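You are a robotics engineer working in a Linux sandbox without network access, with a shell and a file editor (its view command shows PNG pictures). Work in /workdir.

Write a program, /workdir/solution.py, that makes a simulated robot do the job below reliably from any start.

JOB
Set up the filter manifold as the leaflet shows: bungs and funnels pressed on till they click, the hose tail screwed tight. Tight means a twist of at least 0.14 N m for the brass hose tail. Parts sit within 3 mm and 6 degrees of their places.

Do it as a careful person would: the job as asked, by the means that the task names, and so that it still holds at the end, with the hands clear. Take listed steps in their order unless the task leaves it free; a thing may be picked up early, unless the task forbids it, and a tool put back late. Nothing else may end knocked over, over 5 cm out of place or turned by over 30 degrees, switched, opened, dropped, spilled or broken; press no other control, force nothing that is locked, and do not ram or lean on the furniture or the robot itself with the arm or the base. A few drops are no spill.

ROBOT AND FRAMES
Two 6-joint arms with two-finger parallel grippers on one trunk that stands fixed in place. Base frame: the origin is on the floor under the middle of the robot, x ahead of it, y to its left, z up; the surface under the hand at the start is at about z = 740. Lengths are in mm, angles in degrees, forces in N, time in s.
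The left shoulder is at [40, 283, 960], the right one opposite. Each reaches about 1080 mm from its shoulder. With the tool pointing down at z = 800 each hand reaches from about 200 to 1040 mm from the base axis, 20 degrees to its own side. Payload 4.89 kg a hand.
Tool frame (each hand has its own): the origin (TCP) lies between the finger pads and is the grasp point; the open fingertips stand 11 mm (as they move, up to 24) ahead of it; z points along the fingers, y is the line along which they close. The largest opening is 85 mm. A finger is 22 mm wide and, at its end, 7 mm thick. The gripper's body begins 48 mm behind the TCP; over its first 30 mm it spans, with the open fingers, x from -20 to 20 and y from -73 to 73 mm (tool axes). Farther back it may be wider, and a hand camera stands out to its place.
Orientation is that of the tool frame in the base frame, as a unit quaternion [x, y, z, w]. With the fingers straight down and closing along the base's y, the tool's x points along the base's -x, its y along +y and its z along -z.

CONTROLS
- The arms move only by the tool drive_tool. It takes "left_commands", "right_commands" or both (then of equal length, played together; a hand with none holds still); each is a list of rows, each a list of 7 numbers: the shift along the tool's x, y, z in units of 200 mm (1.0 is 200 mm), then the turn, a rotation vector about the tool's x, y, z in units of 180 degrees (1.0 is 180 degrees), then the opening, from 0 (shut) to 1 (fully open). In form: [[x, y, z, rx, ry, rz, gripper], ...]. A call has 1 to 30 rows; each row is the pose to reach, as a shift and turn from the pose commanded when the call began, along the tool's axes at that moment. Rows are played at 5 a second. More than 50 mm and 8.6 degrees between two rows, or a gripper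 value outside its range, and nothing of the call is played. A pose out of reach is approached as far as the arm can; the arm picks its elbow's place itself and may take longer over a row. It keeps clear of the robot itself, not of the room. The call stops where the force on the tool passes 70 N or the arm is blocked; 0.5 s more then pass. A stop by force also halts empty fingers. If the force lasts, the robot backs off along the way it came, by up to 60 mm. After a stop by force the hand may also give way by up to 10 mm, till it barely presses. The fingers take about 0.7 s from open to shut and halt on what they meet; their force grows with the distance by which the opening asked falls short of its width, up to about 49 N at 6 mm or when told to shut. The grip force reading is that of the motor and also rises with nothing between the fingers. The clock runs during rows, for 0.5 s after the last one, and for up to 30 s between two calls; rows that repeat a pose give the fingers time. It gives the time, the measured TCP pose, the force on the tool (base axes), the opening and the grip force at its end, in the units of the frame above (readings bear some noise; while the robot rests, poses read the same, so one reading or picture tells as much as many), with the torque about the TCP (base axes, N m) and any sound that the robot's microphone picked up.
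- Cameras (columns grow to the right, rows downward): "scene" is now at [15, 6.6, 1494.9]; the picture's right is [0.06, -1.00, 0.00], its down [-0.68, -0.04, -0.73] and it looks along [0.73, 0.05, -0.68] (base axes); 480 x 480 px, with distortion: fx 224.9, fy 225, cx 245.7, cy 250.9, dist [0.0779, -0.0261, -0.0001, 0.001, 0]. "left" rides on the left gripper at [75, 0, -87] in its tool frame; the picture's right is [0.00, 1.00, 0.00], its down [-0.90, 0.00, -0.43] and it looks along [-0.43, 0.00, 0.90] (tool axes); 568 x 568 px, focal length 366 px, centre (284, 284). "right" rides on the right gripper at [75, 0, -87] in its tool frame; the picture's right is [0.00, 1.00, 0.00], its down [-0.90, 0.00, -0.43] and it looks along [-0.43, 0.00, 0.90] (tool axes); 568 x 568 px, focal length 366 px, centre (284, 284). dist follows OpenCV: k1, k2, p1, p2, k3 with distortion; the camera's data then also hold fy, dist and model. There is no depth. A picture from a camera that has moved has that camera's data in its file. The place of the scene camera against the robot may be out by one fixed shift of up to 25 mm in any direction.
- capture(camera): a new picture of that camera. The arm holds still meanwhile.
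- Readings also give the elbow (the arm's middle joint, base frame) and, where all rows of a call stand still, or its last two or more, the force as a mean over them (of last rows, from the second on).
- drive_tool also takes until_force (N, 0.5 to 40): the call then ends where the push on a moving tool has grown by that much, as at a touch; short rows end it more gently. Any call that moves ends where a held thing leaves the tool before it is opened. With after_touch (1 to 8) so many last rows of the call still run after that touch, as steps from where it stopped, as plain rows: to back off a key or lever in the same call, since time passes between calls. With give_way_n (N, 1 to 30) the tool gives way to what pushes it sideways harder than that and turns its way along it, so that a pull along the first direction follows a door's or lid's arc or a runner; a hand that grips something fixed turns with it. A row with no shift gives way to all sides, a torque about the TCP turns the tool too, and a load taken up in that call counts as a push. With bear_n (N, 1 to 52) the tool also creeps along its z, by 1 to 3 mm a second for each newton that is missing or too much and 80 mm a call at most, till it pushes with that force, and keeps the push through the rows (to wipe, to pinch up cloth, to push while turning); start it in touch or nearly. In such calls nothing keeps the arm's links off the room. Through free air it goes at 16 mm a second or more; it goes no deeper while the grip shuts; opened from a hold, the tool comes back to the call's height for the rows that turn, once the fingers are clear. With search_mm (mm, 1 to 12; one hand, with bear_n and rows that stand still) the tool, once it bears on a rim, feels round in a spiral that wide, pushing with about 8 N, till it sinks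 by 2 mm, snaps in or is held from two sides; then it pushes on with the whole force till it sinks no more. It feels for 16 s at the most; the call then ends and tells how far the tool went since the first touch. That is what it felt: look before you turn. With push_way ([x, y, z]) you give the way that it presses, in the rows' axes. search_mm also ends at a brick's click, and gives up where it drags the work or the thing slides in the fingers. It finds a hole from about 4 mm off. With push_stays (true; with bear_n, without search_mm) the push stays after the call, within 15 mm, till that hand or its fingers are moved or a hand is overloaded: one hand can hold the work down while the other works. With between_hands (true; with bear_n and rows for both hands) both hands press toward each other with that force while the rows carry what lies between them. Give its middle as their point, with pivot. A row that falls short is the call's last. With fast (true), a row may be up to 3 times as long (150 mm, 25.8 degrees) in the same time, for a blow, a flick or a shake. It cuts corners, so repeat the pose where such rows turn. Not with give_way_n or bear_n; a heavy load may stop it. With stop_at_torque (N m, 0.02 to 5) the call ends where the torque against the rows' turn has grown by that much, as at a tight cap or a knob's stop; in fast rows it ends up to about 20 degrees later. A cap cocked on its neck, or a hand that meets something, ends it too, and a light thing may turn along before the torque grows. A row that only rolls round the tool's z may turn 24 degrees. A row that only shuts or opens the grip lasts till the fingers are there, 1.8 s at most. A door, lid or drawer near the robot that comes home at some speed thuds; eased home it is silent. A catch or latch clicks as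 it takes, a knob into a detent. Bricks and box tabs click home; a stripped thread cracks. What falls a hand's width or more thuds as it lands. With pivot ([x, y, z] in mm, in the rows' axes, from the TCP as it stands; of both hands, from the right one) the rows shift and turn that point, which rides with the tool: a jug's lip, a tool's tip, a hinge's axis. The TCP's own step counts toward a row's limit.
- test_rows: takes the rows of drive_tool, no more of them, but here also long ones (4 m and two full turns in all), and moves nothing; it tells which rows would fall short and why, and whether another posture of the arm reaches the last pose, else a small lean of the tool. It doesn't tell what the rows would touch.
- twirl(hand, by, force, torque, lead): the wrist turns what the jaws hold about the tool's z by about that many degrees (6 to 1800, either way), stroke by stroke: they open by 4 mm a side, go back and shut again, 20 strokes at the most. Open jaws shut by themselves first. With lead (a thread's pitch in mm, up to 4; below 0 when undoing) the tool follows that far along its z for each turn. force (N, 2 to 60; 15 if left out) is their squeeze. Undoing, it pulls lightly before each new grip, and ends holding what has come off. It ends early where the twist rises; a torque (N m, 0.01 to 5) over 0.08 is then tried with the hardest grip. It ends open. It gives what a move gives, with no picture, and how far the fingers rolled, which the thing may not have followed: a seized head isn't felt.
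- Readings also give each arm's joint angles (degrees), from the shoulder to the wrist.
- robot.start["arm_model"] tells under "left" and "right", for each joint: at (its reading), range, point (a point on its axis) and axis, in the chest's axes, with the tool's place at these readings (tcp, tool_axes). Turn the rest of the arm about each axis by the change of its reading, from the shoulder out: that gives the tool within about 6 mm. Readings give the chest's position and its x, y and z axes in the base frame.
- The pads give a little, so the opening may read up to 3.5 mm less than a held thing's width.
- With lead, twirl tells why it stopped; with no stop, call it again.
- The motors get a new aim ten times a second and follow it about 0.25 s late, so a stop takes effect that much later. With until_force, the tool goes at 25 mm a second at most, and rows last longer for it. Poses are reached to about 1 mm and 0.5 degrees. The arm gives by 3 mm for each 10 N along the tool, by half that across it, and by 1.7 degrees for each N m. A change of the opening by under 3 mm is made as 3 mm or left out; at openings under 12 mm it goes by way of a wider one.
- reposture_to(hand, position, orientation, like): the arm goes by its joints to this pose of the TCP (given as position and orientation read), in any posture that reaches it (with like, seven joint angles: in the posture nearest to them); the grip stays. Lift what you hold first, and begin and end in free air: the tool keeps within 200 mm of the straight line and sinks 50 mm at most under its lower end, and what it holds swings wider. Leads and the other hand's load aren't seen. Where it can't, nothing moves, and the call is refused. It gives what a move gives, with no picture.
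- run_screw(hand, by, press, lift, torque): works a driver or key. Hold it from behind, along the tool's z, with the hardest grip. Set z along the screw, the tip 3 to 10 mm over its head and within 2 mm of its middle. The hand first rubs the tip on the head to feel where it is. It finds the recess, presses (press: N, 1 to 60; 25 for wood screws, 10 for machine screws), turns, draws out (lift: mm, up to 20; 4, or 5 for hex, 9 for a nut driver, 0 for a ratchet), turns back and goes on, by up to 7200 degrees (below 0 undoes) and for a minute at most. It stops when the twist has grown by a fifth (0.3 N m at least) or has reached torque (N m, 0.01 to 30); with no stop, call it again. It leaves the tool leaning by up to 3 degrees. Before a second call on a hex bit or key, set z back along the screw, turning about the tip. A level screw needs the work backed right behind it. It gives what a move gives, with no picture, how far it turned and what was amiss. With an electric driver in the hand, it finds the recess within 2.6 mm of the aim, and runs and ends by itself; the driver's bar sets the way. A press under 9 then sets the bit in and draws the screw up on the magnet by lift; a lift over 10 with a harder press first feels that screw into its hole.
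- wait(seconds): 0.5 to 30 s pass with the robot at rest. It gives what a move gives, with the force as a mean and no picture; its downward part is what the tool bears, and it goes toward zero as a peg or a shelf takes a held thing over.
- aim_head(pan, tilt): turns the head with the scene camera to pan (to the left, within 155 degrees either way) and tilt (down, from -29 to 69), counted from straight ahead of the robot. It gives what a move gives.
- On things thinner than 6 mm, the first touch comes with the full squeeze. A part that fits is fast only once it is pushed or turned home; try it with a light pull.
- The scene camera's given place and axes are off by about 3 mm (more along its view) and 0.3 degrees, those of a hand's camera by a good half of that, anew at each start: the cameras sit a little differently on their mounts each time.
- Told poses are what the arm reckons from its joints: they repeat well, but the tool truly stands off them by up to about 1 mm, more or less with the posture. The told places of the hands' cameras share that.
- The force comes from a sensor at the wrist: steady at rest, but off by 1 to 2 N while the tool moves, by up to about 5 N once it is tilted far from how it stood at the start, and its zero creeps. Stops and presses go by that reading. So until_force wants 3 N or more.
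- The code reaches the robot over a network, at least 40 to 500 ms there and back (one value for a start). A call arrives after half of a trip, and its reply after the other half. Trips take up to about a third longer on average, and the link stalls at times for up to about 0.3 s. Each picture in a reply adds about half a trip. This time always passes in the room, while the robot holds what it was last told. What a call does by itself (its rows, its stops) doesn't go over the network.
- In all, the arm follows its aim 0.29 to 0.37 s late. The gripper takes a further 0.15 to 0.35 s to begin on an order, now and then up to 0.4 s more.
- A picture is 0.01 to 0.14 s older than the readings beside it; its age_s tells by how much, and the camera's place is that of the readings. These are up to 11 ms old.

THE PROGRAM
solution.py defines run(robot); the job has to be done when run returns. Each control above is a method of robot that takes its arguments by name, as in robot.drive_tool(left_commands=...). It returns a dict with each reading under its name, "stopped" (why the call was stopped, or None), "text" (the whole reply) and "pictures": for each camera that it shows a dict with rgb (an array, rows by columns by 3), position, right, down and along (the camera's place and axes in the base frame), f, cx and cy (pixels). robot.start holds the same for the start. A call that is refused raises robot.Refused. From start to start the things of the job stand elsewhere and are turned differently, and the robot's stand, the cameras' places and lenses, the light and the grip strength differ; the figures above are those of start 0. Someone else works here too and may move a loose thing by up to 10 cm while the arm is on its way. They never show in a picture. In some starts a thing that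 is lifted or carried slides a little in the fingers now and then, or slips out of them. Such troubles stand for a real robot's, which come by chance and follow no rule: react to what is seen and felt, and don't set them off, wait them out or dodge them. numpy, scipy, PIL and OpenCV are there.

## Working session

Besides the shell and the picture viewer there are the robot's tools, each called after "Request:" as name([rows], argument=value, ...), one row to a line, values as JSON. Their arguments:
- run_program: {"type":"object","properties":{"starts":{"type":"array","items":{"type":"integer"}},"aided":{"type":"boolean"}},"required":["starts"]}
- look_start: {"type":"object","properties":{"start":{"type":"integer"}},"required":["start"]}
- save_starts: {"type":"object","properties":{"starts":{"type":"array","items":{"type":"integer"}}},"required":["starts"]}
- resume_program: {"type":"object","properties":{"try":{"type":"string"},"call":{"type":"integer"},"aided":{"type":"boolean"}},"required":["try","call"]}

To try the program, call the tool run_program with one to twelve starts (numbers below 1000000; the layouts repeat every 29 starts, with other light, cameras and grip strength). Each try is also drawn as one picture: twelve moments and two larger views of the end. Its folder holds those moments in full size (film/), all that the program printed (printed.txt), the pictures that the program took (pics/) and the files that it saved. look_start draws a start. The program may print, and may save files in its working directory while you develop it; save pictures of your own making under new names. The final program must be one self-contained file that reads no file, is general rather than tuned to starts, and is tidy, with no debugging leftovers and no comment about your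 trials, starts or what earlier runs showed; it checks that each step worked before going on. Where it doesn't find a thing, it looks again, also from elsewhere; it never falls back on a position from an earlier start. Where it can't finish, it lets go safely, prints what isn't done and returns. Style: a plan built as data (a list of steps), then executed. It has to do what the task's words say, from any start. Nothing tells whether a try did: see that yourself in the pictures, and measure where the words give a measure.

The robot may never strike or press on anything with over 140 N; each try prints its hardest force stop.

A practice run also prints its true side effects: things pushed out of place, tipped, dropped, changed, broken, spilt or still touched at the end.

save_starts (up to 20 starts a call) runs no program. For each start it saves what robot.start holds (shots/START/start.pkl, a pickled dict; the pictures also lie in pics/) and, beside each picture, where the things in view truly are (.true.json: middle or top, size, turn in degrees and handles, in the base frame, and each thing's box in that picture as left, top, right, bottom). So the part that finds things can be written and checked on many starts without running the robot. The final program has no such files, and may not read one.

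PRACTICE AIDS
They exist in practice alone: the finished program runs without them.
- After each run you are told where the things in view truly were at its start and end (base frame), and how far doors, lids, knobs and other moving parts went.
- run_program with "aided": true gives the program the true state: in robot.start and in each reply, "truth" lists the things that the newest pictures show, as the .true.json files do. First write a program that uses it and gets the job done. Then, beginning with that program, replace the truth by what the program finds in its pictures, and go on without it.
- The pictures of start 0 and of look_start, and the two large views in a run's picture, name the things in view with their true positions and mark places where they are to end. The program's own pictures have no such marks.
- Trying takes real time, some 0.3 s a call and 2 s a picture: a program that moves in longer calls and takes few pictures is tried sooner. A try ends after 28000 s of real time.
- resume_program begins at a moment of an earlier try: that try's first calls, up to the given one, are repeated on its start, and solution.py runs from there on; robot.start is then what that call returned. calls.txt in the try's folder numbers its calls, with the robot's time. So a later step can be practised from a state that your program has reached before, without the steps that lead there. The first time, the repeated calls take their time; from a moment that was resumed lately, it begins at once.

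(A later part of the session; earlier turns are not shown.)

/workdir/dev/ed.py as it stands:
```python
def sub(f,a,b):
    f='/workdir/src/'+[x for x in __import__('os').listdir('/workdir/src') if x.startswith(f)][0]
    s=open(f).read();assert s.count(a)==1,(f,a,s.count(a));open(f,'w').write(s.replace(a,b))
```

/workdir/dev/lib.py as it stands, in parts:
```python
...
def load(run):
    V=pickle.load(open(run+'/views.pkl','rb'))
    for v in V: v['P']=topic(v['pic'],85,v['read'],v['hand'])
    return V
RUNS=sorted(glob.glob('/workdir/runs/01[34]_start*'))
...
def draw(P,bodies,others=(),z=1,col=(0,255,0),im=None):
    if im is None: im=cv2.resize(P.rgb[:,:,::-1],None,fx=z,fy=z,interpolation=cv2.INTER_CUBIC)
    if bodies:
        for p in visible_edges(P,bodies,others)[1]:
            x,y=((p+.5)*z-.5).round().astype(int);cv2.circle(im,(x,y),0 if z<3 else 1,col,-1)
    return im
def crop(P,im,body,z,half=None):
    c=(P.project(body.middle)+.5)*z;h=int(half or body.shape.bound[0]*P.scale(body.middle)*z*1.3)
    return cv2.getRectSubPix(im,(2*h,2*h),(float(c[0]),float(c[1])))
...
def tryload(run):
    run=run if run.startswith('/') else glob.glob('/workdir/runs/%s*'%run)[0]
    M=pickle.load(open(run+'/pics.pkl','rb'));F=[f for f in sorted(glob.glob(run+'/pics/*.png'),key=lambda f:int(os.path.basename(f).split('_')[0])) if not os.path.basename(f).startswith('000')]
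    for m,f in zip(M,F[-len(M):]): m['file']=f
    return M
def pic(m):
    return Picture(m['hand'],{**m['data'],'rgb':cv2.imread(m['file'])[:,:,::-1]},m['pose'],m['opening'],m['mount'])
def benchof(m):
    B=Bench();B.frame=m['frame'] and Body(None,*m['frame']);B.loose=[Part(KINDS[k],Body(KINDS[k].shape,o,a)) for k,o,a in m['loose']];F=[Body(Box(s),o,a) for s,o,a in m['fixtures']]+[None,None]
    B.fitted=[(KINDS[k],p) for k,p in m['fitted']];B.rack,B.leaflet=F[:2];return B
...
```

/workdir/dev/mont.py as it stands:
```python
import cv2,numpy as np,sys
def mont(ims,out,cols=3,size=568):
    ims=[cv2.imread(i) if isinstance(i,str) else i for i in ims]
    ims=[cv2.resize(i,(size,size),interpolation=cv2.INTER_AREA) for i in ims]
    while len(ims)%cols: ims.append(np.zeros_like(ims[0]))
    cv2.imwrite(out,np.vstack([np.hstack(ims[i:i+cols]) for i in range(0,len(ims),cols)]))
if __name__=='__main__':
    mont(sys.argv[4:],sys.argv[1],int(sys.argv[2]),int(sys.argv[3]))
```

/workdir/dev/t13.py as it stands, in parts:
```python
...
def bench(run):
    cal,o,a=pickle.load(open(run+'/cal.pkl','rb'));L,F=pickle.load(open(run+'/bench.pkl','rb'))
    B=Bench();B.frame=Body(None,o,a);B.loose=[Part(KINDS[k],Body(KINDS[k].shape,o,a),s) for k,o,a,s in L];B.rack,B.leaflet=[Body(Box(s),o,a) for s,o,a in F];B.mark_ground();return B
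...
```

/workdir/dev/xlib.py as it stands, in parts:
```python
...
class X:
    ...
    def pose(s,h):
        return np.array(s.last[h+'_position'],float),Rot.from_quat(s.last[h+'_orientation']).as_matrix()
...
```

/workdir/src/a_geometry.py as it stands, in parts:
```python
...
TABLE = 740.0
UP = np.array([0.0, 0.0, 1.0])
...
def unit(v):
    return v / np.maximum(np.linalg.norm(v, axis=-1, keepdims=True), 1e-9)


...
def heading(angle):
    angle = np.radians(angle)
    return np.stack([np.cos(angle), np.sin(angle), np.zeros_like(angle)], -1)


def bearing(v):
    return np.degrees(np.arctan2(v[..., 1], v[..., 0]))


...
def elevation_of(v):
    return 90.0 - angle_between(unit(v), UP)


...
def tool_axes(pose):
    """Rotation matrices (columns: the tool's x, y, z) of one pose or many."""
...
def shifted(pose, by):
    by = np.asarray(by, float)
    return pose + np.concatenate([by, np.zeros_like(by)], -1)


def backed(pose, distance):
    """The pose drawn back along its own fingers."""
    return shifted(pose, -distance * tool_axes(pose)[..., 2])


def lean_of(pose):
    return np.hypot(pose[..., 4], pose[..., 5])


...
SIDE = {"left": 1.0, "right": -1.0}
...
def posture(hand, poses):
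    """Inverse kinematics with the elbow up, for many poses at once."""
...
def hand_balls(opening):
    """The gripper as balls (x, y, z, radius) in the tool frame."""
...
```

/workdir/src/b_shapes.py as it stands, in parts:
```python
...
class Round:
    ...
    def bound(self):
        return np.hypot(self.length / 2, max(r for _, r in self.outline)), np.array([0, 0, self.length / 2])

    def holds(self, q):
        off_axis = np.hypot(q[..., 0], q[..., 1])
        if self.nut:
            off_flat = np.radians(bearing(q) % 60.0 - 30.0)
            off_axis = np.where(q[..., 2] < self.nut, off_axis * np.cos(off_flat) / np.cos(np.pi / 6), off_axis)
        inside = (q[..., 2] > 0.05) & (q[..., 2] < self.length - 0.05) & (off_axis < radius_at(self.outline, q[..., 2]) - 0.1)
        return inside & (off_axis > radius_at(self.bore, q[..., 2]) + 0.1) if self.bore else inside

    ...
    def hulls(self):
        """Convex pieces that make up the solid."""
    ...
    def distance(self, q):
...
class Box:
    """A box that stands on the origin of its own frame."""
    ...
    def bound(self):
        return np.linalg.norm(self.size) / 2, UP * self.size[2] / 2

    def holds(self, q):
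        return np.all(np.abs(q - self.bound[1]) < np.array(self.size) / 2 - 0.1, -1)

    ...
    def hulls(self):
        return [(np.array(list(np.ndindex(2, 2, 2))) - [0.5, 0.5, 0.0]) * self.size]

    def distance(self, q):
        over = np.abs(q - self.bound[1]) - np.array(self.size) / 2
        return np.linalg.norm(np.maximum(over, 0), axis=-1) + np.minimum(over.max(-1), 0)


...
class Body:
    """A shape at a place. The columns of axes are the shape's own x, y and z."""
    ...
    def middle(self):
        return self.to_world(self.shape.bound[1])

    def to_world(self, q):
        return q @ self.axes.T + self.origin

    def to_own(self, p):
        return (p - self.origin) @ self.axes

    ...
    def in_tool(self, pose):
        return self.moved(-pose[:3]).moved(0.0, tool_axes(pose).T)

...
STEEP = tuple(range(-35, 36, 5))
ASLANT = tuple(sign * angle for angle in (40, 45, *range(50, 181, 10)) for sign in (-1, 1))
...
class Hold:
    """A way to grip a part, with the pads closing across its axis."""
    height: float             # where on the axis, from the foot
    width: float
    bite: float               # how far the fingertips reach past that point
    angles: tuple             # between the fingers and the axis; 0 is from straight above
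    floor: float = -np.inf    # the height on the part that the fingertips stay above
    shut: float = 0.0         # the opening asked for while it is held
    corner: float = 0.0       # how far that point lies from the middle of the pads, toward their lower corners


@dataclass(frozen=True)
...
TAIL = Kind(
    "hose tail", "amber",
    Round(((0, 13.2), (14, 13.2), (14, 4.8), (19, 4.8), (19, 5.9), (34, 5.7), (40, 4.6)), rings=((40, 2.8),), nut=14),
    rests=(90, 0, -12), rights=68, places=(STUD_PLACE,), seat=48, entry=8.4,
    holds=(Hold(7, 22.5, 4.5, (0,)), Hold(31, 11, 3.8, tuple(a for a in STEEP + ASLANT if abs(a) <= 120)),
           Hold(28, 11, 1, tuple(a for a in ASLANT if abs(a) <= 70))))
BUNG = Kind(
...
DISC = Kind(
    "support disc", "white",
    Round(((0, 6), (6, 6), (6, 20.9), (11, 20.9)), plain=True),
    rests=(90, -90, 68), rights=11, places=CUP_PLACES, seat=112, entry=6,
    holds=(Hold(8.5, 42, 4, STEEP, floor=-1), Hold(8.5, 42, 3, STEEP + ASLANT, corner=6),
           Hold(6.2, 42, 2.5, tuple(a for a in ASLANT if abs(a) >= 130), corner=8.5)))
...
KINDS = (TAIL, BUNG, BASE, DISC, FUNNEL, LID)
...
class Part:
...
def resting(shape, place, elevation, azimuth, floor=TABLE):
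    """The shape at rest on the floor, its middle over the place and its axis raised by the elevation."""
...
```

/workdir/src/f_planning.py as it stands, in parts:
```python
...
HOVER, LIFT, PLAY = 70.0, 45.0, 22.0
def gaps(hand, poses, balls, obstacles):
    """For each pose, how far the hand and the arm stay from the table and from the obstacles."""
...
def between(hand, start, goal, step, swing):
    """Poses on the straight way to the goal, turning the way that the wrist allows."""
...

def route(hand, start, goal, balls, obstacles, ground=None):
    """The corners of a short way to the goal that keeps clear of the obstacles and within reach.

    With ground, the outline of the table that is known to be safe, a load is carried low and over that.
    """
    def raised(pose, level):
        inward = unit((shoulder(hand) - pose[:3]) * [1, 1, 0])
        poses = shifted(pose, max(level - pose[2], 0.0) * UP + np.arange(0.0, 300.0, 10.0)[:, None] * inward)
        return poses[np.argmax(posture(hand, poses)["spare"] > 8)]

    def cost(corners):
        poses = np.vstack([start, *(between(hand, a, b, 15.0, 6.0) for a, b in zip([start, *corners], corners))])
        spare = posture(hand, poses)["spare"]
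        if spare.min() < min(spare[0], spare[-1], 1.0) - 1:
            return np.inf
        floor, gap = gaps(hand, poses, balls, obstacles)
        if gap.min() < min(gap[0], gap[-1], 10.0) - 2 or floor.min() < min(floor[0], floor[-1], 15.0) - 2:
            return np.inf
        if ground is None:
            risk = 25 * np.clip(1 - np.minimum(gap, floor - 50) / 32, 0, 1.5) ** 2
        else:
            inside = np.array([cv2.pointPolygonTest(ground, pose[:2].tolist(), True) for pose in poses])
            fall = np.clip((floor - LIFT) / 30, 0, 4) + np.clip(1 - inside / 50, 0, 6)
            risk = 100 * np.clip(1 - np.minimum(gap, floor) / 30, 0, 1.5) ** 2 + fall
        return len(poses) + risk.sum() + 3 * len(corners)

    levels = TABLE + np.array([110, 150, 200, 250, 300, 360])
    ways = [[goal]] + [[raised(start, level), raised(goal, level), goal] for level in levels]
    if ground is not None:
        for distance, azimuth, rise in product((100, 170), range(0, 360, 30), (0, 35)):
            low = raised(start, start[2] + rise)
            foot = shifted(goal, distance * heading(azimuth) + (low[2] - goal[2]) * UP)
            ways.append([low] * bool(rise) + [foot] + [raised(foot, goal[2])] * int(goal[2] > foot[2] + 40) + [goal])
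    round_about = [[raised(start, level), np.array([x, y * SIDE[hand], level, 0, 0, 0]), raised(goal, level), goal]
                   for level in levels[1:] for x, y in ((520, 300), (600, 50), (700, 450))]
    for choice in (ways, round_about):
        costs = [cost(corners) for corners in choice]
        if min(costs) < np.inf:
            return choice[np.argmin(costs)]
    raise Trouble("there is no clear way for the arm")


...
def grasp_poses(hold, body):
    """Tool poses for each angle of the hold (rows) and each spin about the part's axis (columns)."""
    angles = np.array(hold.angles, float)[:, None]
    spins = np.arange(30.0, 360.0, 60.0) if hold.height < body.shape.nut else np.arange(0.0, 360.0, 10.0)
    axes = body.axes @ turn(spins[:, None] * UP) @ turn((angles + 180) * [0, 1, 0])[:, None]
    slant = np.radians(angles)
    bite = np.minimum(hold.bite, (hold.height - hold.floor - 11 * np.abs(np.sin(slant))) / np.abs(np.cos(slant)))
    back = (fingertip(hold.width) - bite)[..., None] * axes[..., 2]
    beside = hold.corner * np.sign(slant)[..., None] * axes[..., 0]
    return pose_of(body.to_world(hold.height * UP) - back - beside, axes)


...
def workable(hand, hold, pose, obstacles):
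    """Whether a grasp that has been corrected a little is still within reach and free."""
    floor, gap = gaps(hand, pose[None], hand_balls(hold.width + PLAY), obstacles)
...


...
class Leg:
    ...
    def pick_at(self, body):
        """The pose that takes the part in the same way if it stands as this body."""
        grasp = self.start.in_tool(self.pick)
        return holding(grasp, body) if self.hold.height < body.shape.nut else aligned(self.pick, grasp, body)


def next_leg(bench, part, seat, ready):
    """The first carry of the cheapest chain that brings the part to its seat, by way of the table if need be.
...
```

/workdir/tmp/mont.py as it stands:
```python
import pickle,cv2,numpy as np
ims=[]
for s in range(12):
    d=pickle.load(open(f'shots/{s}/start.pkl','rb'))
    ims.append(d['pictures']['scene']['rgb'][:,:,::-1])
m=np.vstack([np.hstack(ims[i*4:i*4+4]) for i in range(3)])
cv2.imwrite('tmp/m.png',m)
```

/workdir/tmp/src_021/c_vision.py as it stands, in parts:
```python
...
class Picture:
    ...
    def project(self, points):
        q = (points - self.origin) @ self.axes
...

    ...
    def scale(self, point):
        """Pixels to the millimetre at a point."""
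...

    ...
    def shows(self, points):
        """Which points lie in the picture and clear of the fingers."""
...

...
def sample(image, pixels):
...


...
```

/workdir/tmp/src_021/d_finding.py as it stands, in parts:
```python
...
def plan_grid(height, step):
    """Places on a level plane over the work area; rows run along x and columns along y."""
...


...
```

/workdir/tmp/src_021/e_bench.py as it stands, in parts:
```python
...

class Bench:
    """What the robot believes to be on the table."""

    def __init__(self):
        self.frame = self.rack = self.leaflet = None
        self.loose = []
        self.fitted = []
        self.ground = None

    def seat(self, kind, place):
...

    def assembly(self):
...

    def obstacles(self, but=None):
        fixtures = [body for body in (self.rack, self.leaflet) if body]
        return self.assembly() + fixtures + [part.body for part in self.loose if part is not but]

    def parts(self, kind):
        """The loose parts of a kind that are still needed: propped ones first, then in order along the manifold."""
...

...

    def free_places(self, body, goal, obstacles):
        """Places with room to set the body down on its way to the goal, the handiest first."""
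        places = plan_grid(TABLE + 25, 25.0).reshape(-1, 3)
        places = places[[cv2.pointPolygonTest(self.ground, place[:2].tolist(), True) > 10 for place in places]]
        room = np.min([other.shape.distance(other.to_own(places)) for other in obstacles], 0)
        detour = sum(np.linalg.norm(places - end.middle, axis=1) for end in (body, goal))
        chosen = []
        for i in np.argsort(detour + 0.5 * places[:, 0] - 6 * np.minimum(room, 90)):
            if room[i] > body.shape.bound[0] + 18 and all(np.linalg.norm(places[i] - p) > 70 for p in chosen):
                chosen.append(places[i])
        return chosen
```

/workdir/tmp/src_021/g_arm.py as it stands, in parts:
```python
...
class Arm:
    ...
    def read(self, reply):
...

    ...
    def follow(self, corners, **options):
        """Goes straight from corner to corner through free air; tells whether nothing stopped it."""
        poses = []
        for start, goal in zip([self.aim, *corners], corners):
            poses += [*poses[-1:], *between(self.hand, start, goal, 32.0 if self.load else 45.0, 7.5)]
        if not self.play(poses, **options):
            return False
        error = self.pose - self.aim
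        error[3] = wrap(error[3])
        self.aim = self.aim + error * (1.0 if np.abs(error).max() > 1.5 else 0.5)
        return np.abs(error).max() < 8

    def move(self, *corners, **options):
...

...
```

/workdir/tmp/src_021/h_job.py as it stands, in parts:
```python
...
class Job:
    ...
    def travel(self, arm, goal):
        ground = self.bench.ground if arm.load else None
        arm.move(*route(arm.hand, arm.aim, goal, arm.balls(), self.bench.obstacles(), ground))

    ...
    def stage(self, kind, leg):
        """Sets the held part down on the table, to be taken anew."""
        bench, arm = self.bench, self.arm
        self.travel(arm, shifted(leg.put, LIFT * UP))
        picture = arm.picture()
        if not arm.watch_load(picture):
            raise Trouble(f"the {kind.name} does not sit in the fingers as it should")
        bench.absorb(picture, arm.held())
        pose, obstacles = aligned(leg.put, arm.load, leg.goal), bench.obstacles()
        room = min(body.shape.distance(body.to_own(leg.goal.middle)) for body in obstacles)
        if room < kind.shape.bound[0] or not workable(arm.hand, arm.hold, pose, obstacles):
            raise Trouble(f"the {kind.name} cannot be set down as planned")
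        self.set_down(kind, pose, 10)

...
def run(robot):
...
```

View /workdir/tmp/m.png

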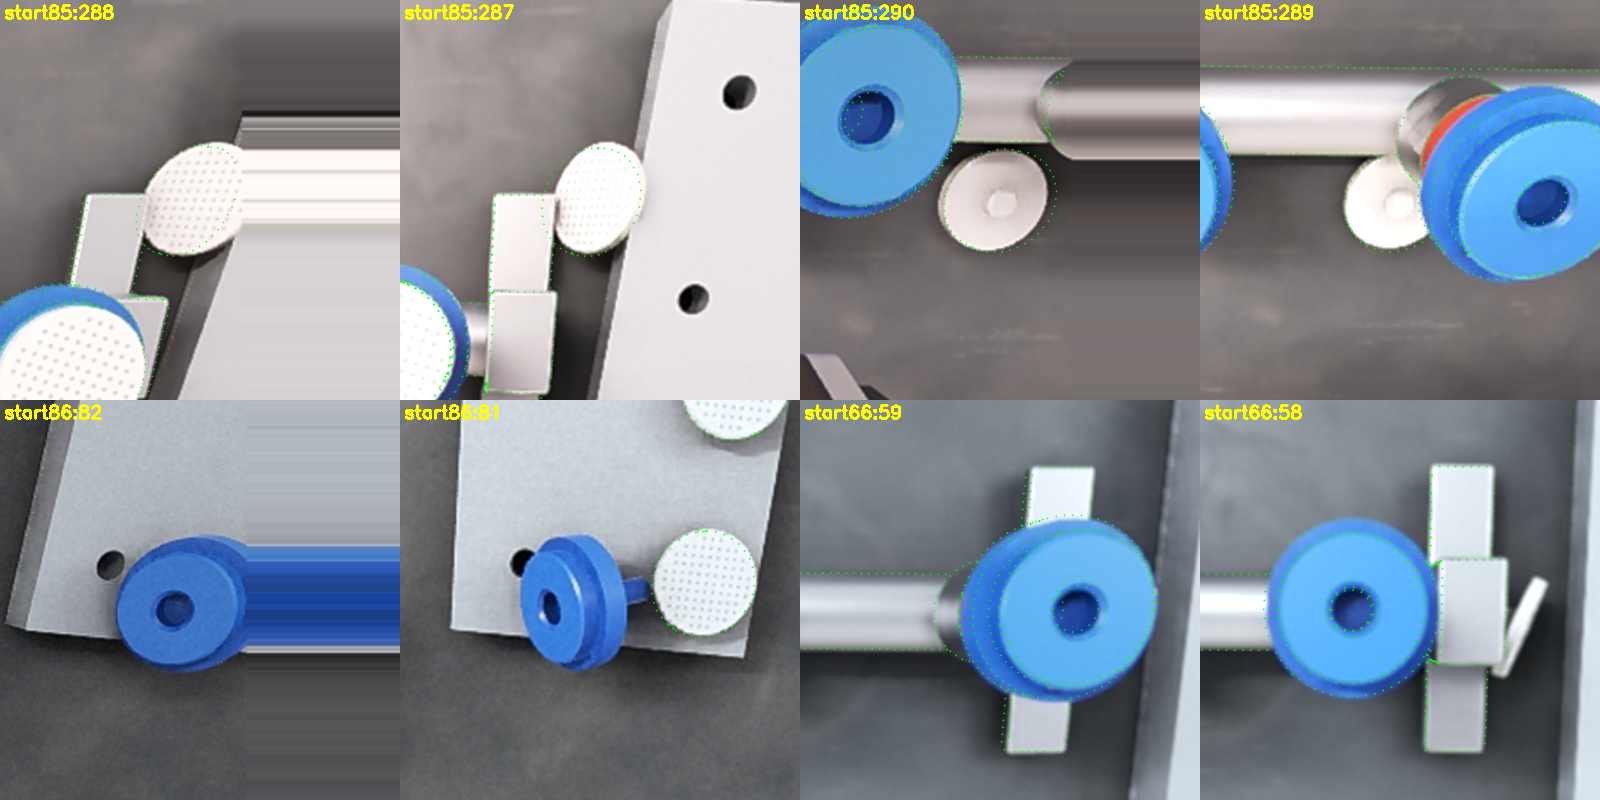

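```bash
cd /workdir/dev && cat > t31.py <<'E'
from lib import *
from dataclasses import replace
from t13 import bench
import multiprocessing as mp
def feas(hand,hold,b,O,play,lift,hover=70,gapmin=3.5):
    P=grasp_poses(hold,b).reshape(-1,6);P=P[lean_of(P)<53]
    if not len(P): return False
    P=P[posture(hand,np.stack([P,backed(P,hover)]))['spare'].min(0)>4]
    if not len(P): return False
    ch=[(P,hold.width)]+[(shifted(P,lift*UP),hold.width)]+[(backed(P,w),hold.width+play) for w in(0,hover/2,hover)]
    fl,g=np.min([gaps(hand,a,hand_balls(o),O) for a,o in ch],0)
    return bool(((fl>1.8)&(g>gapmin)).any())
ALL=STEEP+ASLANT
EXTRA={DISC:[Hold(2.5,12,2,ALL,corner=c) for c in (0,7)]+[Hold(7.5,42,2,ALL,corner=8.5)],TAIL:[Hold(7,22.5,3,ALL),Hold(7,22.5,3,ALL,corner=6)]}
def one(run):
    B=bench(run);rng=np.random.default_rng(int(run[-2:]));out=[]
    for kind in KINDS:
      if kind in EXTRA:
       for rep in range(3):
        for e in kind.rests:
            place=kind.places[rng.integers(len(kind.places))];seat=B.seat(kind,place)
            for _ in range(200):
                b=resting(kind.shape,seat.origin+rng.normal(size=3)*70,e,rng.uniform(0,360));pts=b.to_world(np.vstack(b.shape.hulls()))
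                if min(o.shape.distance(o.to_own(pts)).min() for o in B.obstacles())>0 and abs(B.frame.to_own(b.middle)[1])>28: break
            O=B.obstacles();H=list(kind.holds);H2=H+EXTRA[kind]
            f=lambda H,*a,O=O:any(feas(h,hold,b,O,*a) for hold in H for h in SIDE)
            out.append((kind.name,e,[f(H,22,45),f(H,22,0),f(H,10,45),f(H,10,0),f(H2,22,45),f(H2,22,0),f(H2,10,0),f(H2,10,0,O=B.assembly()+[B.rack])]))
      for p in kind.places: B.loose.remove(B.parts(kind)[0]);B.fitted.append((kind,p))
    return out
if __name__=='__main__':
    with mp.Pool(2) as P: R=sum(P.map(one,RUNS),[])
    print('now, no lift, play10, both, extra, extra+nolift, all, all+no neighbours')
    for key in sorted({r[:2] for r in R}): print(key,np.mean([r[2] for r in R if r[:2]==key],0))
E
time python3 t31.py
```

```text
now, no lift, play10, both, extra, extra+nolift, all, all+no neighbours
('hose tail', -12) [0.46 0.46 0.56 0.56 0.46 0.46 0.56 0.6 ]
('hose tail', 0) [0.69 0.71 0.79 0.81 0.69 0.71 0.81 0.92]
('hose tail', 90) [0.96 0.96 0.96 0.96 0.96 0.96 0.96 0.98]
('support disc', -90) [0.75 0.77 0.75 0.77 0.79 0.83 0.88 0.9 ]
('support disc', 68) [0.62 0.62 0.65 0.67 0.69 0.71 0.73 0.75]
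('support disc', 90) [0.73 0.81 0.73 0.81 0.75 0.81 0.81 0.83]
real	4m0.054s
user	6m47.350s
sys	0m16.499s
```

```bash
cd /workdir/dev && python3 - <<'E'
from lib import *
b=Body(TAIL.shape,np.array([600,0,740.]))
P=grasp_poses(TAIL.holds[0],b)[0]
print(bearing(tool_axes(P)[:,:,1]))
print(bearing(TAIL.shape.hulls()[0][:6]))
E
grep -h -A14 "pick hose tail.*True" ../runs/02[01]*/log.txt | grep "set_opening<pick\|note sup" | cut -c1-150 | head -24
```

```text
[ 120.  180. -120.  -60.   -0.   60.]
[   0.   60.  120.  180. -120.  -60.]
  52  113.6    r set_opening<pick<carry 3  [802.4  -8.4 766.1   9.3   0.3   0. ] F [0.5, 0.1, -0.6] o 22.4 g 47.4  
  53  113.6       note sup 0.61 n 188 ch [ 0.1 -0.3  0.2  0.1  0.1  0. ] at [-0.1 -0.2 18.9] 
 125  232.5    l set_opening<pick<carry 3  [581.  134.5 766.4 -14.4  -0.2  -0.1] F [-0.2, -0.1, 0.5] o 22.4 g 50.8  
 126  232.5       note sup 0.63 n 190 ch [-0.1 -1.3  0.4  0.4  0.   0. ] at [-1.  -1.2 19. ] 
  51  103.2    l set_opening<pick<carry 3  [667.6  62.7 767.2  -7.8  -0.1  -0.2] F [-0.8, 0.1, -0.7] o 22.4 g 56.6  
  52  103.2       note sup 0.65 n 189 ch [-0.2 -1.   0.2  0.2 -0.  -0.1] at [ 0.1 -0.9 20. ] 
  52  116.9    l set_opening<pick<carry 3  [574.4  40.  766.4 -51.8   0.1   0.1] F [-0.4, -0.5, 0.4] o 22.5 g 56.5  
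  53  116.9       note sup 0.62 n 191 ch [-1.3 -1.   0.2  0.2  0.   0.1] at [-0.7 -1.6 19.2] 
  83  175.2    r set_opening<pick<carry 3  [575.1  39.3 766.5   8.6  -0.    0.2] F [0.0, -0.9, -0.8] o 22.5 g 56.7  
  84  175.2       note sup 0.63 n 190 ch [ 0.1 -0.1  0.3  0.1  0.2 -0. ] at [-0.  -0.  19.2] 
  51  109.6    l set_opening<pick<carry 3  [574.8 -59.4 766.8 -60.3  -0.3  -0.1] F [0.7, 0.4, 0.5] o 22.5 g 62.8  
  52  109.6       note sup 0.68 n 188 ch [-0.2 -0.1  0.2  0.2 -0.   0.1] at [-0.8 -0.2 19.6] 
  54  127.5    l set_opening<pick<carry 3  [675.6 364.8 765.3 -12.5  -0.   -0.2] F [0.0, -0.4, 0.5] o 22.3 g 59.6  
  55  127.5       note sup 0.61 n 190 ch [ 0.2  0.5  0.3  0.2  0.1 -0. ] at [-0.4  0.5 18. ] 
  51  123.5    r set_opening<pick<carry 3  [764.2 -59.7 766.2  42.8   0.2  -0.2] F [0.2, -0.4, 0.2] o 22.4 g 49.6  
  52  123.5       note sup 0.67 n 188 ch [ 0.2 -0.2  0.2  0.   0.1 -0. ] at [-0.3 -0.3 19. ] 
  54  135.3    l set_opening<pick<carry 3  [ 600.3 -234.   766.1  -35.6    0.2    0.2] F [0.6, -0.4, 0.7] o 22.3 g 45.5  
  55  135.3       note sup 0.63 n 190 ch [ 1.2  1.2  0.2 -0.2  0.1 -0.1] at [-0.1  1.6 18.9] 
  66  130.9    r set_opening<pick<carry 3  [ 641.6 -234.3  765.8   26.5   -0.1    0.1] F [-0.2, -0.4, 0.2] o 22.5 g 54.4  
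  67  130.9       note sup 0.56 n 189 ch [ 0.2 -0.7  0.3 -0.1  0.3 -0.1] at [ 0.2 -0.7 18.5] 
  67  129.9    r set_opening<pick<carry 3  [650.4 -10.3 766.   10.6  -0.1  -0.2] F [-0.6, 0.7, 0.8] o 22.4 g 55.7  
  68  129.9       note sup 0.64 n 190 ch [-0.  -0.5  0.2  0.1  0.2 -0.1] at [-0.6 -0.4 18.8] 
  66  147.0    r set_opening<pick<carry 3  [ 849.9 -135.9  766.3    1.1    0.     0. ] F [0.2, 0.7, 0.2] o 22.4 g 48.7  
  67  147.0       note sup 0.62 n 190 ch [ 0.2  0.1  0.4 -0.3  0.1  0.1] at [-0.3  0.  18.9] 
```

```bash
cd /workdir/dev && cat > t32.py <<'E'
from lib import *
ims=[]
for r in sys.argv[1:]:
    M=tryload(r)
    I=[i for i,m in enumerate(M) if m['who'].startswith('pick') and m['hold']==7][:2]
    for i in I:
        m=M[i];P=pic(m);B=benchof(m);T=[p.body for p in B.loose if p.kind is TAIL]
        c=m['pose'][:3]-UP*12;im=draw(P,T,z=2);im=crop(P,im,Body(Box((45,45,.1)),c),2)
        im=cv2.resize(im,(380,380),interpolation=cv2.INTER_AREA);cv2.putText(im,'%s:%d'%(r[-7:],i),(4,18),0,.6,(0,255,255),2);ims.append(im)
mont(ims,'/workdir/tmp/m.png',4,380)
E
python3 t32.py 020_start58 020_start64 020_start66 020_start72
```

```text
(no output)
```

View /workdir/tmp/m.png

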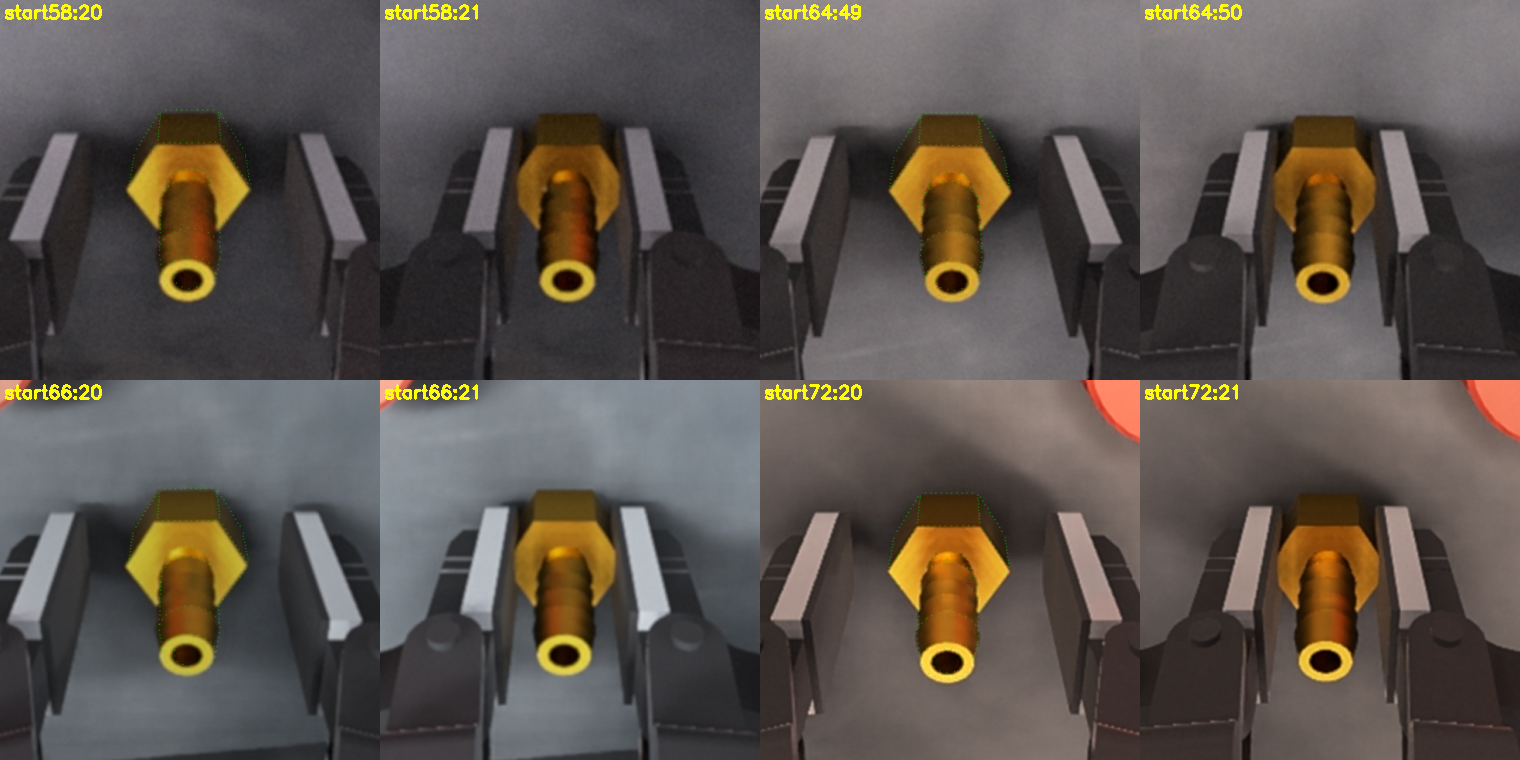

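```bash
cd /workdir/dev && python3 - <<'E'
from ed import sub
# nut hold
sub('b','''           Hold(28, 11, 1, tuple(a for a in ASLANT if abs(a) <= 70))))''','''           Hold(28, 11, 1, tuple(a for a in ASLANT if abs(a) <= 70)),
           Hold(7, 23, 2, tuple(a for a in ASLANT if 50 <= abs(a) <= 130))))''')
sub('b','''Hold(7, 22.5, 4.5, (0,)), Hold''','''Hold(7, 22.5, 4.5, (0,), keyed=True), Hold''')
sub('b','''toward their lower corners
''','''toward their lower corners
    keyed: bool = False       # it needs the pads square to a nut
''')
sub('f','if hold.height < body.shape.nut else np.arange(0.0, 360.0, 10.0)','if hold.keyed else np.arange(0.0, 360.0, 10.0)')
sub('f','if self.hold.height < body.shape.nut else','if self.hold.keyed else')
# hazard
sub('e','''    def obstacles(self, but=None):
        fixtures = [body for body in (self.rack, self.leaflet) if body]
        return self.assembly() + fixtures + [part.body for part in self.loose if part is not but]
''','''    def fixtures(self):
        return self.assembly() + [body for body in (self.rack, self.leaflet) if body]

    def obstacles(self, but=None):
        return self.fixtures() + [part.body for part in self.loose if part is not but]
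''')
sub('e','''    def free_places(self, body, goal, obstacles):
        """Places with room to set the body down on its way to the goal, the handiest first."""
        places = plan_grid(TABLE + 25, 25.0).reshape(-1, 3)
        places = places[[cv2.pointPolygonTest(self.ground, place[:2].tolist(), True) > 10 for place in places]]
        room = np.min([other.shape.distance(other.to_own(places)) for other in obstacles], 0)
''','''    def inland(self, places):
        return np.array([cv2.pointPolygonTest(self.ground, place[:2].tolist(), True) for place in places])

    def hazard(self, places):
        """How bad it would be if a part fell at each place: off the known table, or on or against a fixture."""
        room = room_at(places * [1, 1, 0] + (TABLE + 20) * UP, self.fixtures())
        return np.clip(1 - self.inland(places) / 50, 0, 8) + 6 * np.clip(1.3 - room / 55, 0, 1)

    def free_places(self, body, goal, obstacles):
        """Places with room to set the body down on its way to the goal, the handiest first."""
        places = plan_grid(TABLE + 25, 25.0).reshape(-1, 3)
        places = places[self.inland(places) > 10]
        room = room_at(places, obstacles)
''')
sub('e','''class Bench:''','''def room_at(points, bodies):
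    return np.min([body.shape.distance(body.to_own(points)) for body in bodies], 0)


class Bench:''')
sub('f','''def route(hand, start, goal, balls, obstacles, ground=None):''','''def route(hand, start, goal, balls, obstacles, hazard=None):''')
sub('f','''    With ground, the outline of the table that is known to be safe, a load is carried low and over that.
''','''    With hazard, which rates the places where a load might fall, the way keeps low and over open table.
''')
sub('f','''        if ground is None:
''','''        if hazard is None:
''')
sub('f','''            inside = np.array([cv2.pointPolygonTest(ground, pose[:2].tolist(), True) for pose in poses])
            fall = np.clip((floor - LIFT) / 30, 0, 4) + np.clip(1 - inside / 50, 0, 6)
''','''            fall = np.clip((floor - LIFT) / 35, 0, 4) + hazard(poses[:, :3])
''')
sub('f','''    if ground is not None:
        for distance, azimuth, rise in product((100, 170), range(0, 360, 30), (0, 35)):
            low = raised(start, start[2] + rise)
            foot = shifted(goal, distance * heading(azimuth) + (low[2] - goal[2]) * UP)
            ways.append([low] * bool(rise) + [foot] + [raised(foot, goal[2])] * int(goal[2] > foot[2] + 40) + [goal])
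''','''    if hazard:
        low_ways = []
        for distance, azimuth, rise in product((100, 170), range(0, 360, 30), (0, 35)):
            low = raised(start, start[2] + rise)
            foot = shifted(goal, distance * heading(azimuth) + (low[2] - goal[2]) * UP)
            low_ways.append([low, foot] + [raised(foot, goal[2])] * int(goal[2] > foot[2] + 40) + [goal])
        for low, *rest in sorted(low_ways, key=cost)[:3]:
            stretch = between(hand, low, rest[0], 15.0, 6.0)
            sideways = unit(np.cross(UP, (rest[0] - low)[:3]))
            ways += [[low, *rest]] + [[low, shifted(stretch[len(stretch) // part], way * sideways), *rest]
                                      for part in (2, 5) for way in (-130, -65, 65, 130)]
''')
sub('h','''        ground = self.bench.ground if arm.load else None
        arm.move(*route(arm.hand, arm.aim, goal, arm.balls(), self.bench.obstacles(), ground))''','''        hazard = self.bench.hazard if arm.load else None
        arm.move(*route(arm.hand, arm.aim, goal, arm.balls(), self.bench.obstacles(), hazard))''')
sub('h','''        room = min(body.shape.distance(body.to_own(leg.goal.middle)) for body in obstacles)
        if room < kind.shape.bound[0] or not workable(arm.hand, arm.hold, pose, obstacles):''','''        if room_at(leg.goal.middle, obstacles) < kind.shape.bound[0] or not workable(arm.hand, arm.hold, pose, obstacles):''')
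sub('g','''            poses += [*poses[-1:], *between(self.hand, start, goal, 32.0 if self.load else 45.0, 7.5)]
''','''            poses += [*poses[-1:], *between(self.hand, start, goal, 32.0 if self.load else 45.0, 7.5)]
''')
E
cat > t33.py <<'E'
from lib import *
from t13 import bench
import multiprocessing as mp
OLD={};exec(compile(''.join(open(f).read() for f in sorted(glob.glob('/workdir/tmp/src_021/*.py'))),'OLD','exec'),OLD)
def one(run):
    B=bench(run);ST=[];im=np.full((860,1340,3),255,np.uint8)
    def px(p): return int(780-p[1]),int(1260-p[0])
    for o in B.obstacles():
        for h in o.shape.hulls(): cv2.fillConvexPoly(im,cv2.convexHull(np.array([px(p) for p in o.to_world(h)])),(190,190,190))
    for kind in KINDS:
        for place in kind.places:
            for n in range(6):
                part=B.parts(kind)[0];leg=next_leg(B,part,B.seat(kind,place),'right');h=leg.hand
                B.loose.remove(part);load=part.body.in_tool(leg.pick);pts=load.to_world(np.vstack(load.shape.hulls())[::3])
                balls=np.vstack([hand_balls(leg.hold.width),np.c_[pts,np.ones(len(pts))]]);a=shifted(leg.pick,45*UP);row=[KINDS.index(kind)]
                for f,g in ((OLD['route'],B.ground),(route,B.hazard)):
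                    t0=time.time();r=f(h,a,shifted(leg.put,(kind.entry+22 if leg.final else 45)*UP),balls,B.obstacles(),g);t0=time.time()-t0
                    ps=np.vstack([between(h,p,q,32,7.5) for p,q in zip([a,*r],r)]);fl,gp=gaps(h,ps,balls,B.obstacles())
                    row+=[len(ps),(fl>90).sum(),B.hazard(ps[:,:3]).sum(),gp[:-1].min() if len(gp)>1 else 40,t0]
                cv2.polylines(im,[np.array([px(p) for p in [a,*ps]])],False,[(0,160,160),(0,0,255),(255,0,0),(0,0,0),(0,140,255),(0,160,0)][KINDS.index(kind)],2)
                ST.append(row)
                if leg.final: break
                e=elevation_of(leg.goal.axis);B.loose.append(Part(kind,leg.goal if min(abs(e-r) for r in kind.rests)<1 else resting(kind.shape,leg.goal.origin,90,0)))
            B.fitted.append((kind,place))
    return ST,im
if __name__=='__main__':
    with mp.Pool(2) as P: R=P.map(one,RUNS[:6])
    ST=np.array(sum([r[0] for r in R],[]))
    for k in range(6): print(KINDS[k].name,ST[ST[:,0]==k,1:].mean(0))
    print(ST[:,[4,9]].min(0))
    cv2.imwrite('/workdir/tmp/m.png',cv2.resize(np.vstack([np.hstack([r[1] for r in R[:2]]),np.hstack([r[1] for r in R[2:4]])]),None,fx=.5,fy=.5,interpolation=cv2.INTER_AREA))
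E
time python3 t33.py
```

```text
hose tail [13.23  0.   20.45 29.93  0.24 13.77  0.   17.45 29.51  0.38]
bung [ 9.72  7.39 27.43 31.03  0.24 10.22  6.94 25.31 29.35  0.39]
filter base [13.56  5.61 43.92 19.22  0.31 14.78  5.28 35.13 19.02  0.48]
support disc [14.39  6.78 62.97 21.02  0.25 17.28  6.78 60.46 21.02  0.41]
funnel [14.61  5.34 20.18 28.73  0.26 15.15  5.34 18.1  29.35  0.43]
lid [18.22 12.5  42.74 27.01  0.31 20.56 10.28 29.33 23.21  0.49]
[12.84 12.84]
real	1m27.830s
user	2m49.246s
sys	0m0.500s
```

View /workdir/tmp/m.png

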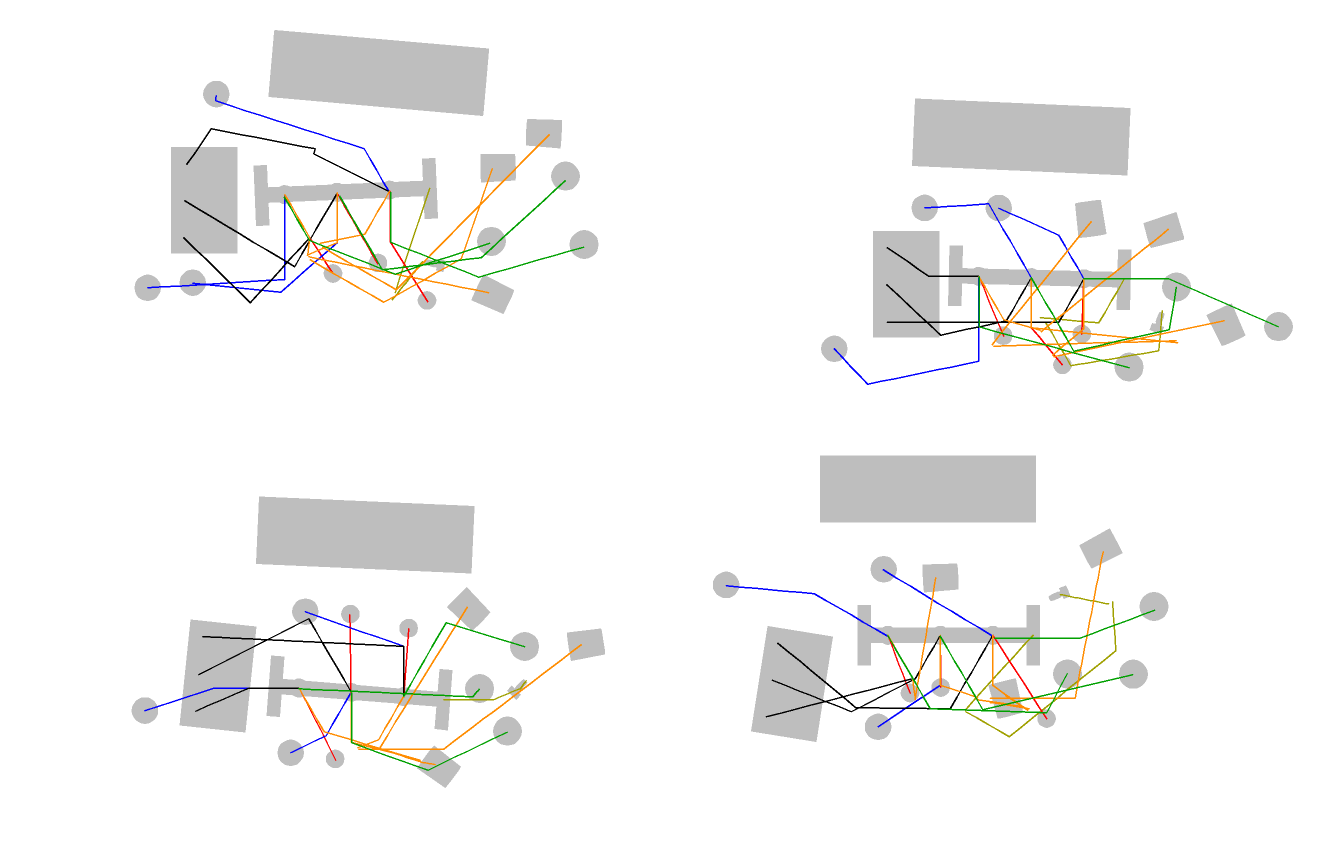

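```bash
cd /workdir/dev && cat > t34.py <<'E'
from lib import *
import re
# what lay differently after each drop
for run in sorted(glob.glob('/workdir/runs/%s*'%sys.argv[1])):
    L=open(run+'/log.txt').read().split('\n');out=[]
    for i,l in enumerate(L):
        if '##### DROP' in l:
            name=l.split('DROP ')[1].split(' [')[0].rsplit(' ',2)[0];z=float(l.split()[-1].strip(']['))
            s=[]
            for k in L[i+1:]:
                if '--- pick' in k and name in k:
                    ax=[float(x) for x in re.findall(r'-?\d+\.?\d*',k.split('] [')[1].split(']')[0])]
                    if ax[2]<.99: s.append('%.0f'%np.degrees(np.arcsin(ax[2])))
                if 'DROP' in k or ('=====' in k and name not in k): break
            out.append('%s@%.0f:%s'%(name[-4:],z-740,','.join(s) or 'up'))
    print(run[-7:],*out)
E
python3 t34.py 021; cat > t35.py <<'E'
from lib import *
def dots(P,b):
    h=11 if (P.origin-b.middle)@b.axis>0 else 6
    g=np.mgrid[-17:17.1:.5,-17:17.1:.5];r=np.hypot(*g);pts=b.to_world(np.stack([g[0],g[1],0*r+h],-1))
    grey=sample(P.smooth,P.project(pts)).mean(2);hp=cv2.GaussianBlur(grey,(0,0),1)-cv2.GaussianBlur(grey,(0,0),3)
    ok=(r>9.5)&(r<16)&P.shows(pts)
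    return np.percentile(np.abs(hp[ok]),60) if ok.sum()>500 else np.nan, grey[ok].mean()
R=[]
for run in sorted(glob.glob('/workdir/runs/02[01]*')):
    M=tryload(run);row=[]
    for m in M:
        if m['who'].startswith(('approach','pick')) and m['hold'] in(8.5,) :
            P=pic(m);B=benchof(m);D=[p.body for p in B.loose if p.kind is DISC and P.shows(p.body.middle[None])[0] and P.scale(p.body.middle)>2]
            row+=[(P.scale(b.middle),*dots(P,b)) for b in D]
    if row: row=np.array(row);print(run[-7:],'min %.2f med %.2f max %.2f grey %.0f'%(np.nanmin(row[:,1]),np.nanmedian(row[:,1]),np.nanmax(row[:,1]),np.nanmedian(row[:,2])))
M=tryload('021_start85')
for i in (287,288,289,290):
    P=pic(M[i])
    for p in benchof(M[i]).loose:
        if p.kind is DISC and P.shows(p.body.middle[None])[0]: print(i,p.body.middle,p.body.axis,P.scale(p.body.middle),dots(P,p.body))
E
python3 t35.py 2>&1 | grep -v Warn
```

```text
start81 base@160:up nnel@200:0,0,0 nnel@175:0 lid@83:up
start58 min 3.24 med 3.40 max 4.43 grey 208
start64 min 2.08 med 2.99 max 3.44 grey 238
start66 min 0.55 med 1.41 max 3.43 grey 253
start67 min 2.83 med 3.48 max 4.00 grey 213
start69 min 3.41 med 3.87 max 4.70 grey 220
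start71 min 4.12 med 4.94 max 5.86 grey 213
start72 min 3.06 med 4.24 max 6.11 grey 227
start73 min 2.33 med 3.18 max 3.41 grey 202
start74 min 2.62 med 3.46 max 3.79 grey 234
start75 min 3.21 med 3.80 max 4.59 grey 210
start76 min 2.77 med 3.28 max 3.36 grey 209
start77 min 3.51 med 4.15 max 5.06 grey 225
start81 min 3.20 med 3.88 max 4.77 grey 224
start82 min 0.44 med 4.14 max 5.86 grey 221
start83 min 2.65 med 3.13 max 3.56 grey 201
start85 min 1.03 med 2.27 max 3.92 grey 250
start86 min 3.67 med 4.73 max 5.46 grey 212
start88 min 2.94 med 3.47 max 4.72 grey 203
start89 min 3.04 med 3.26 max 4.14 grey 184
start90 min 0.70 med 4.21 max 4.41 grey 213
287 [853.92  52.75 745.5 ] [0. 0. 1.] 1.0614515857050435 (np.float32(1.065155), np.float32(239.23128))
287 [757.24 228.57 747.37] [0.19 0.32 0.93] 1.2322267993098863 (np.float32(0.7702637), np.float32(249.76852))
288 [853.92  52.75 745.5 ] [0. 0. 1.] 1.0904328620689552 (np.float32(1.1936798), np.float32(182.4195))
288 [757.24 228.57 747.37] [0.19 0.32 0.93] 1.3094392390698626 (np.float32(2.191803), np.float32(239.95479))
289 [853.92  52.75 745.5 ] [0. 0. 1.] 1.1659989074451642 (np.float32(0.9887543), np.float32(221.01947))
290 [853.92  52.75 745.5 ] [0. 0. 1.] 1.2827809423013115 (np.float32(0.6330414), np.float32(209.36201))Traceback (most recent call last):
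  File "/workdir/dev/t34.py", line 8, in <module>
    name=l.split('DROP ')[1].split(' [')[0].rsplit(' ',2)[0];z=float(l.split()[-1].strip(']['))
                                                               ~~~~~^^^^^^^^^^^^^^^^^^^^^^^^^^^
ValueError: could not convert string to float: ''
```

```bash
cd /workdir/dev && sed -i "s/z=float(l.split()\[-1\].strip('\]\['))/z=float(re.findall(r'[\\\\d.]+',l)[-1])/" t34.py && python3 t34.py 021; cat > t36.py <<'E'
from lib import *
exec(open('t35.py').read().split('R=[]')[0])
ims=[]
for run in ['020_start66','021_start82','021_start85','021_start90','021_start88']:
    M=tryload(run);n=0
    for i,m in enumerate(M):
        if m['who'].startswith(('approach','pick')) and m['hold'] in(8.5,) :
            P=pic(m);B=benchof(m)
            for b in [p.body for p in B.loose if p.kind is DISC and P.shows(p.body.middle[None])[0] and P.scale(p.body.middle)>2]:
                d,g=dots(P,b)
                if (d<1.6 or b.middle[2]<770) and n<3:
                    n+=1;im=cv2.resize(crop(P,draw(P,[b],z=2),b,2),(240,240));cv2.putText(im,'%s:%d %.1f %.0f'%(run[-2:],i,d,g),(4,18),0,.6,(0,0,255),2);ims.append(im)
mont(ims,'/workdir/tmp/m.png',6,240)
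E
python3 t36.py
```

```text
start81 base@160:up nnel@200:0,0,0 nnel@175:0 lid@83:up
start82 bung@150:up bung@150:17 lid@237:up
start83 tail@109:-12,-12 bung@150:-90,0,17 bung@150:-90,0 lid@237:-53
start85 tail@93:-12 tail@91:-12,-12,-12 bung@150:up bung@150:17 base@92:37 disc@166:up disc@166:up nnel@98:0 nnel@101:up lid@194:up
start86 base@142:37 disc@167:up
start88 tail@90:up disc@166:up
start89 lid@250:up lid@113:up
start90 tail@86:up base@162:-90,0,37 disc@166:64
```

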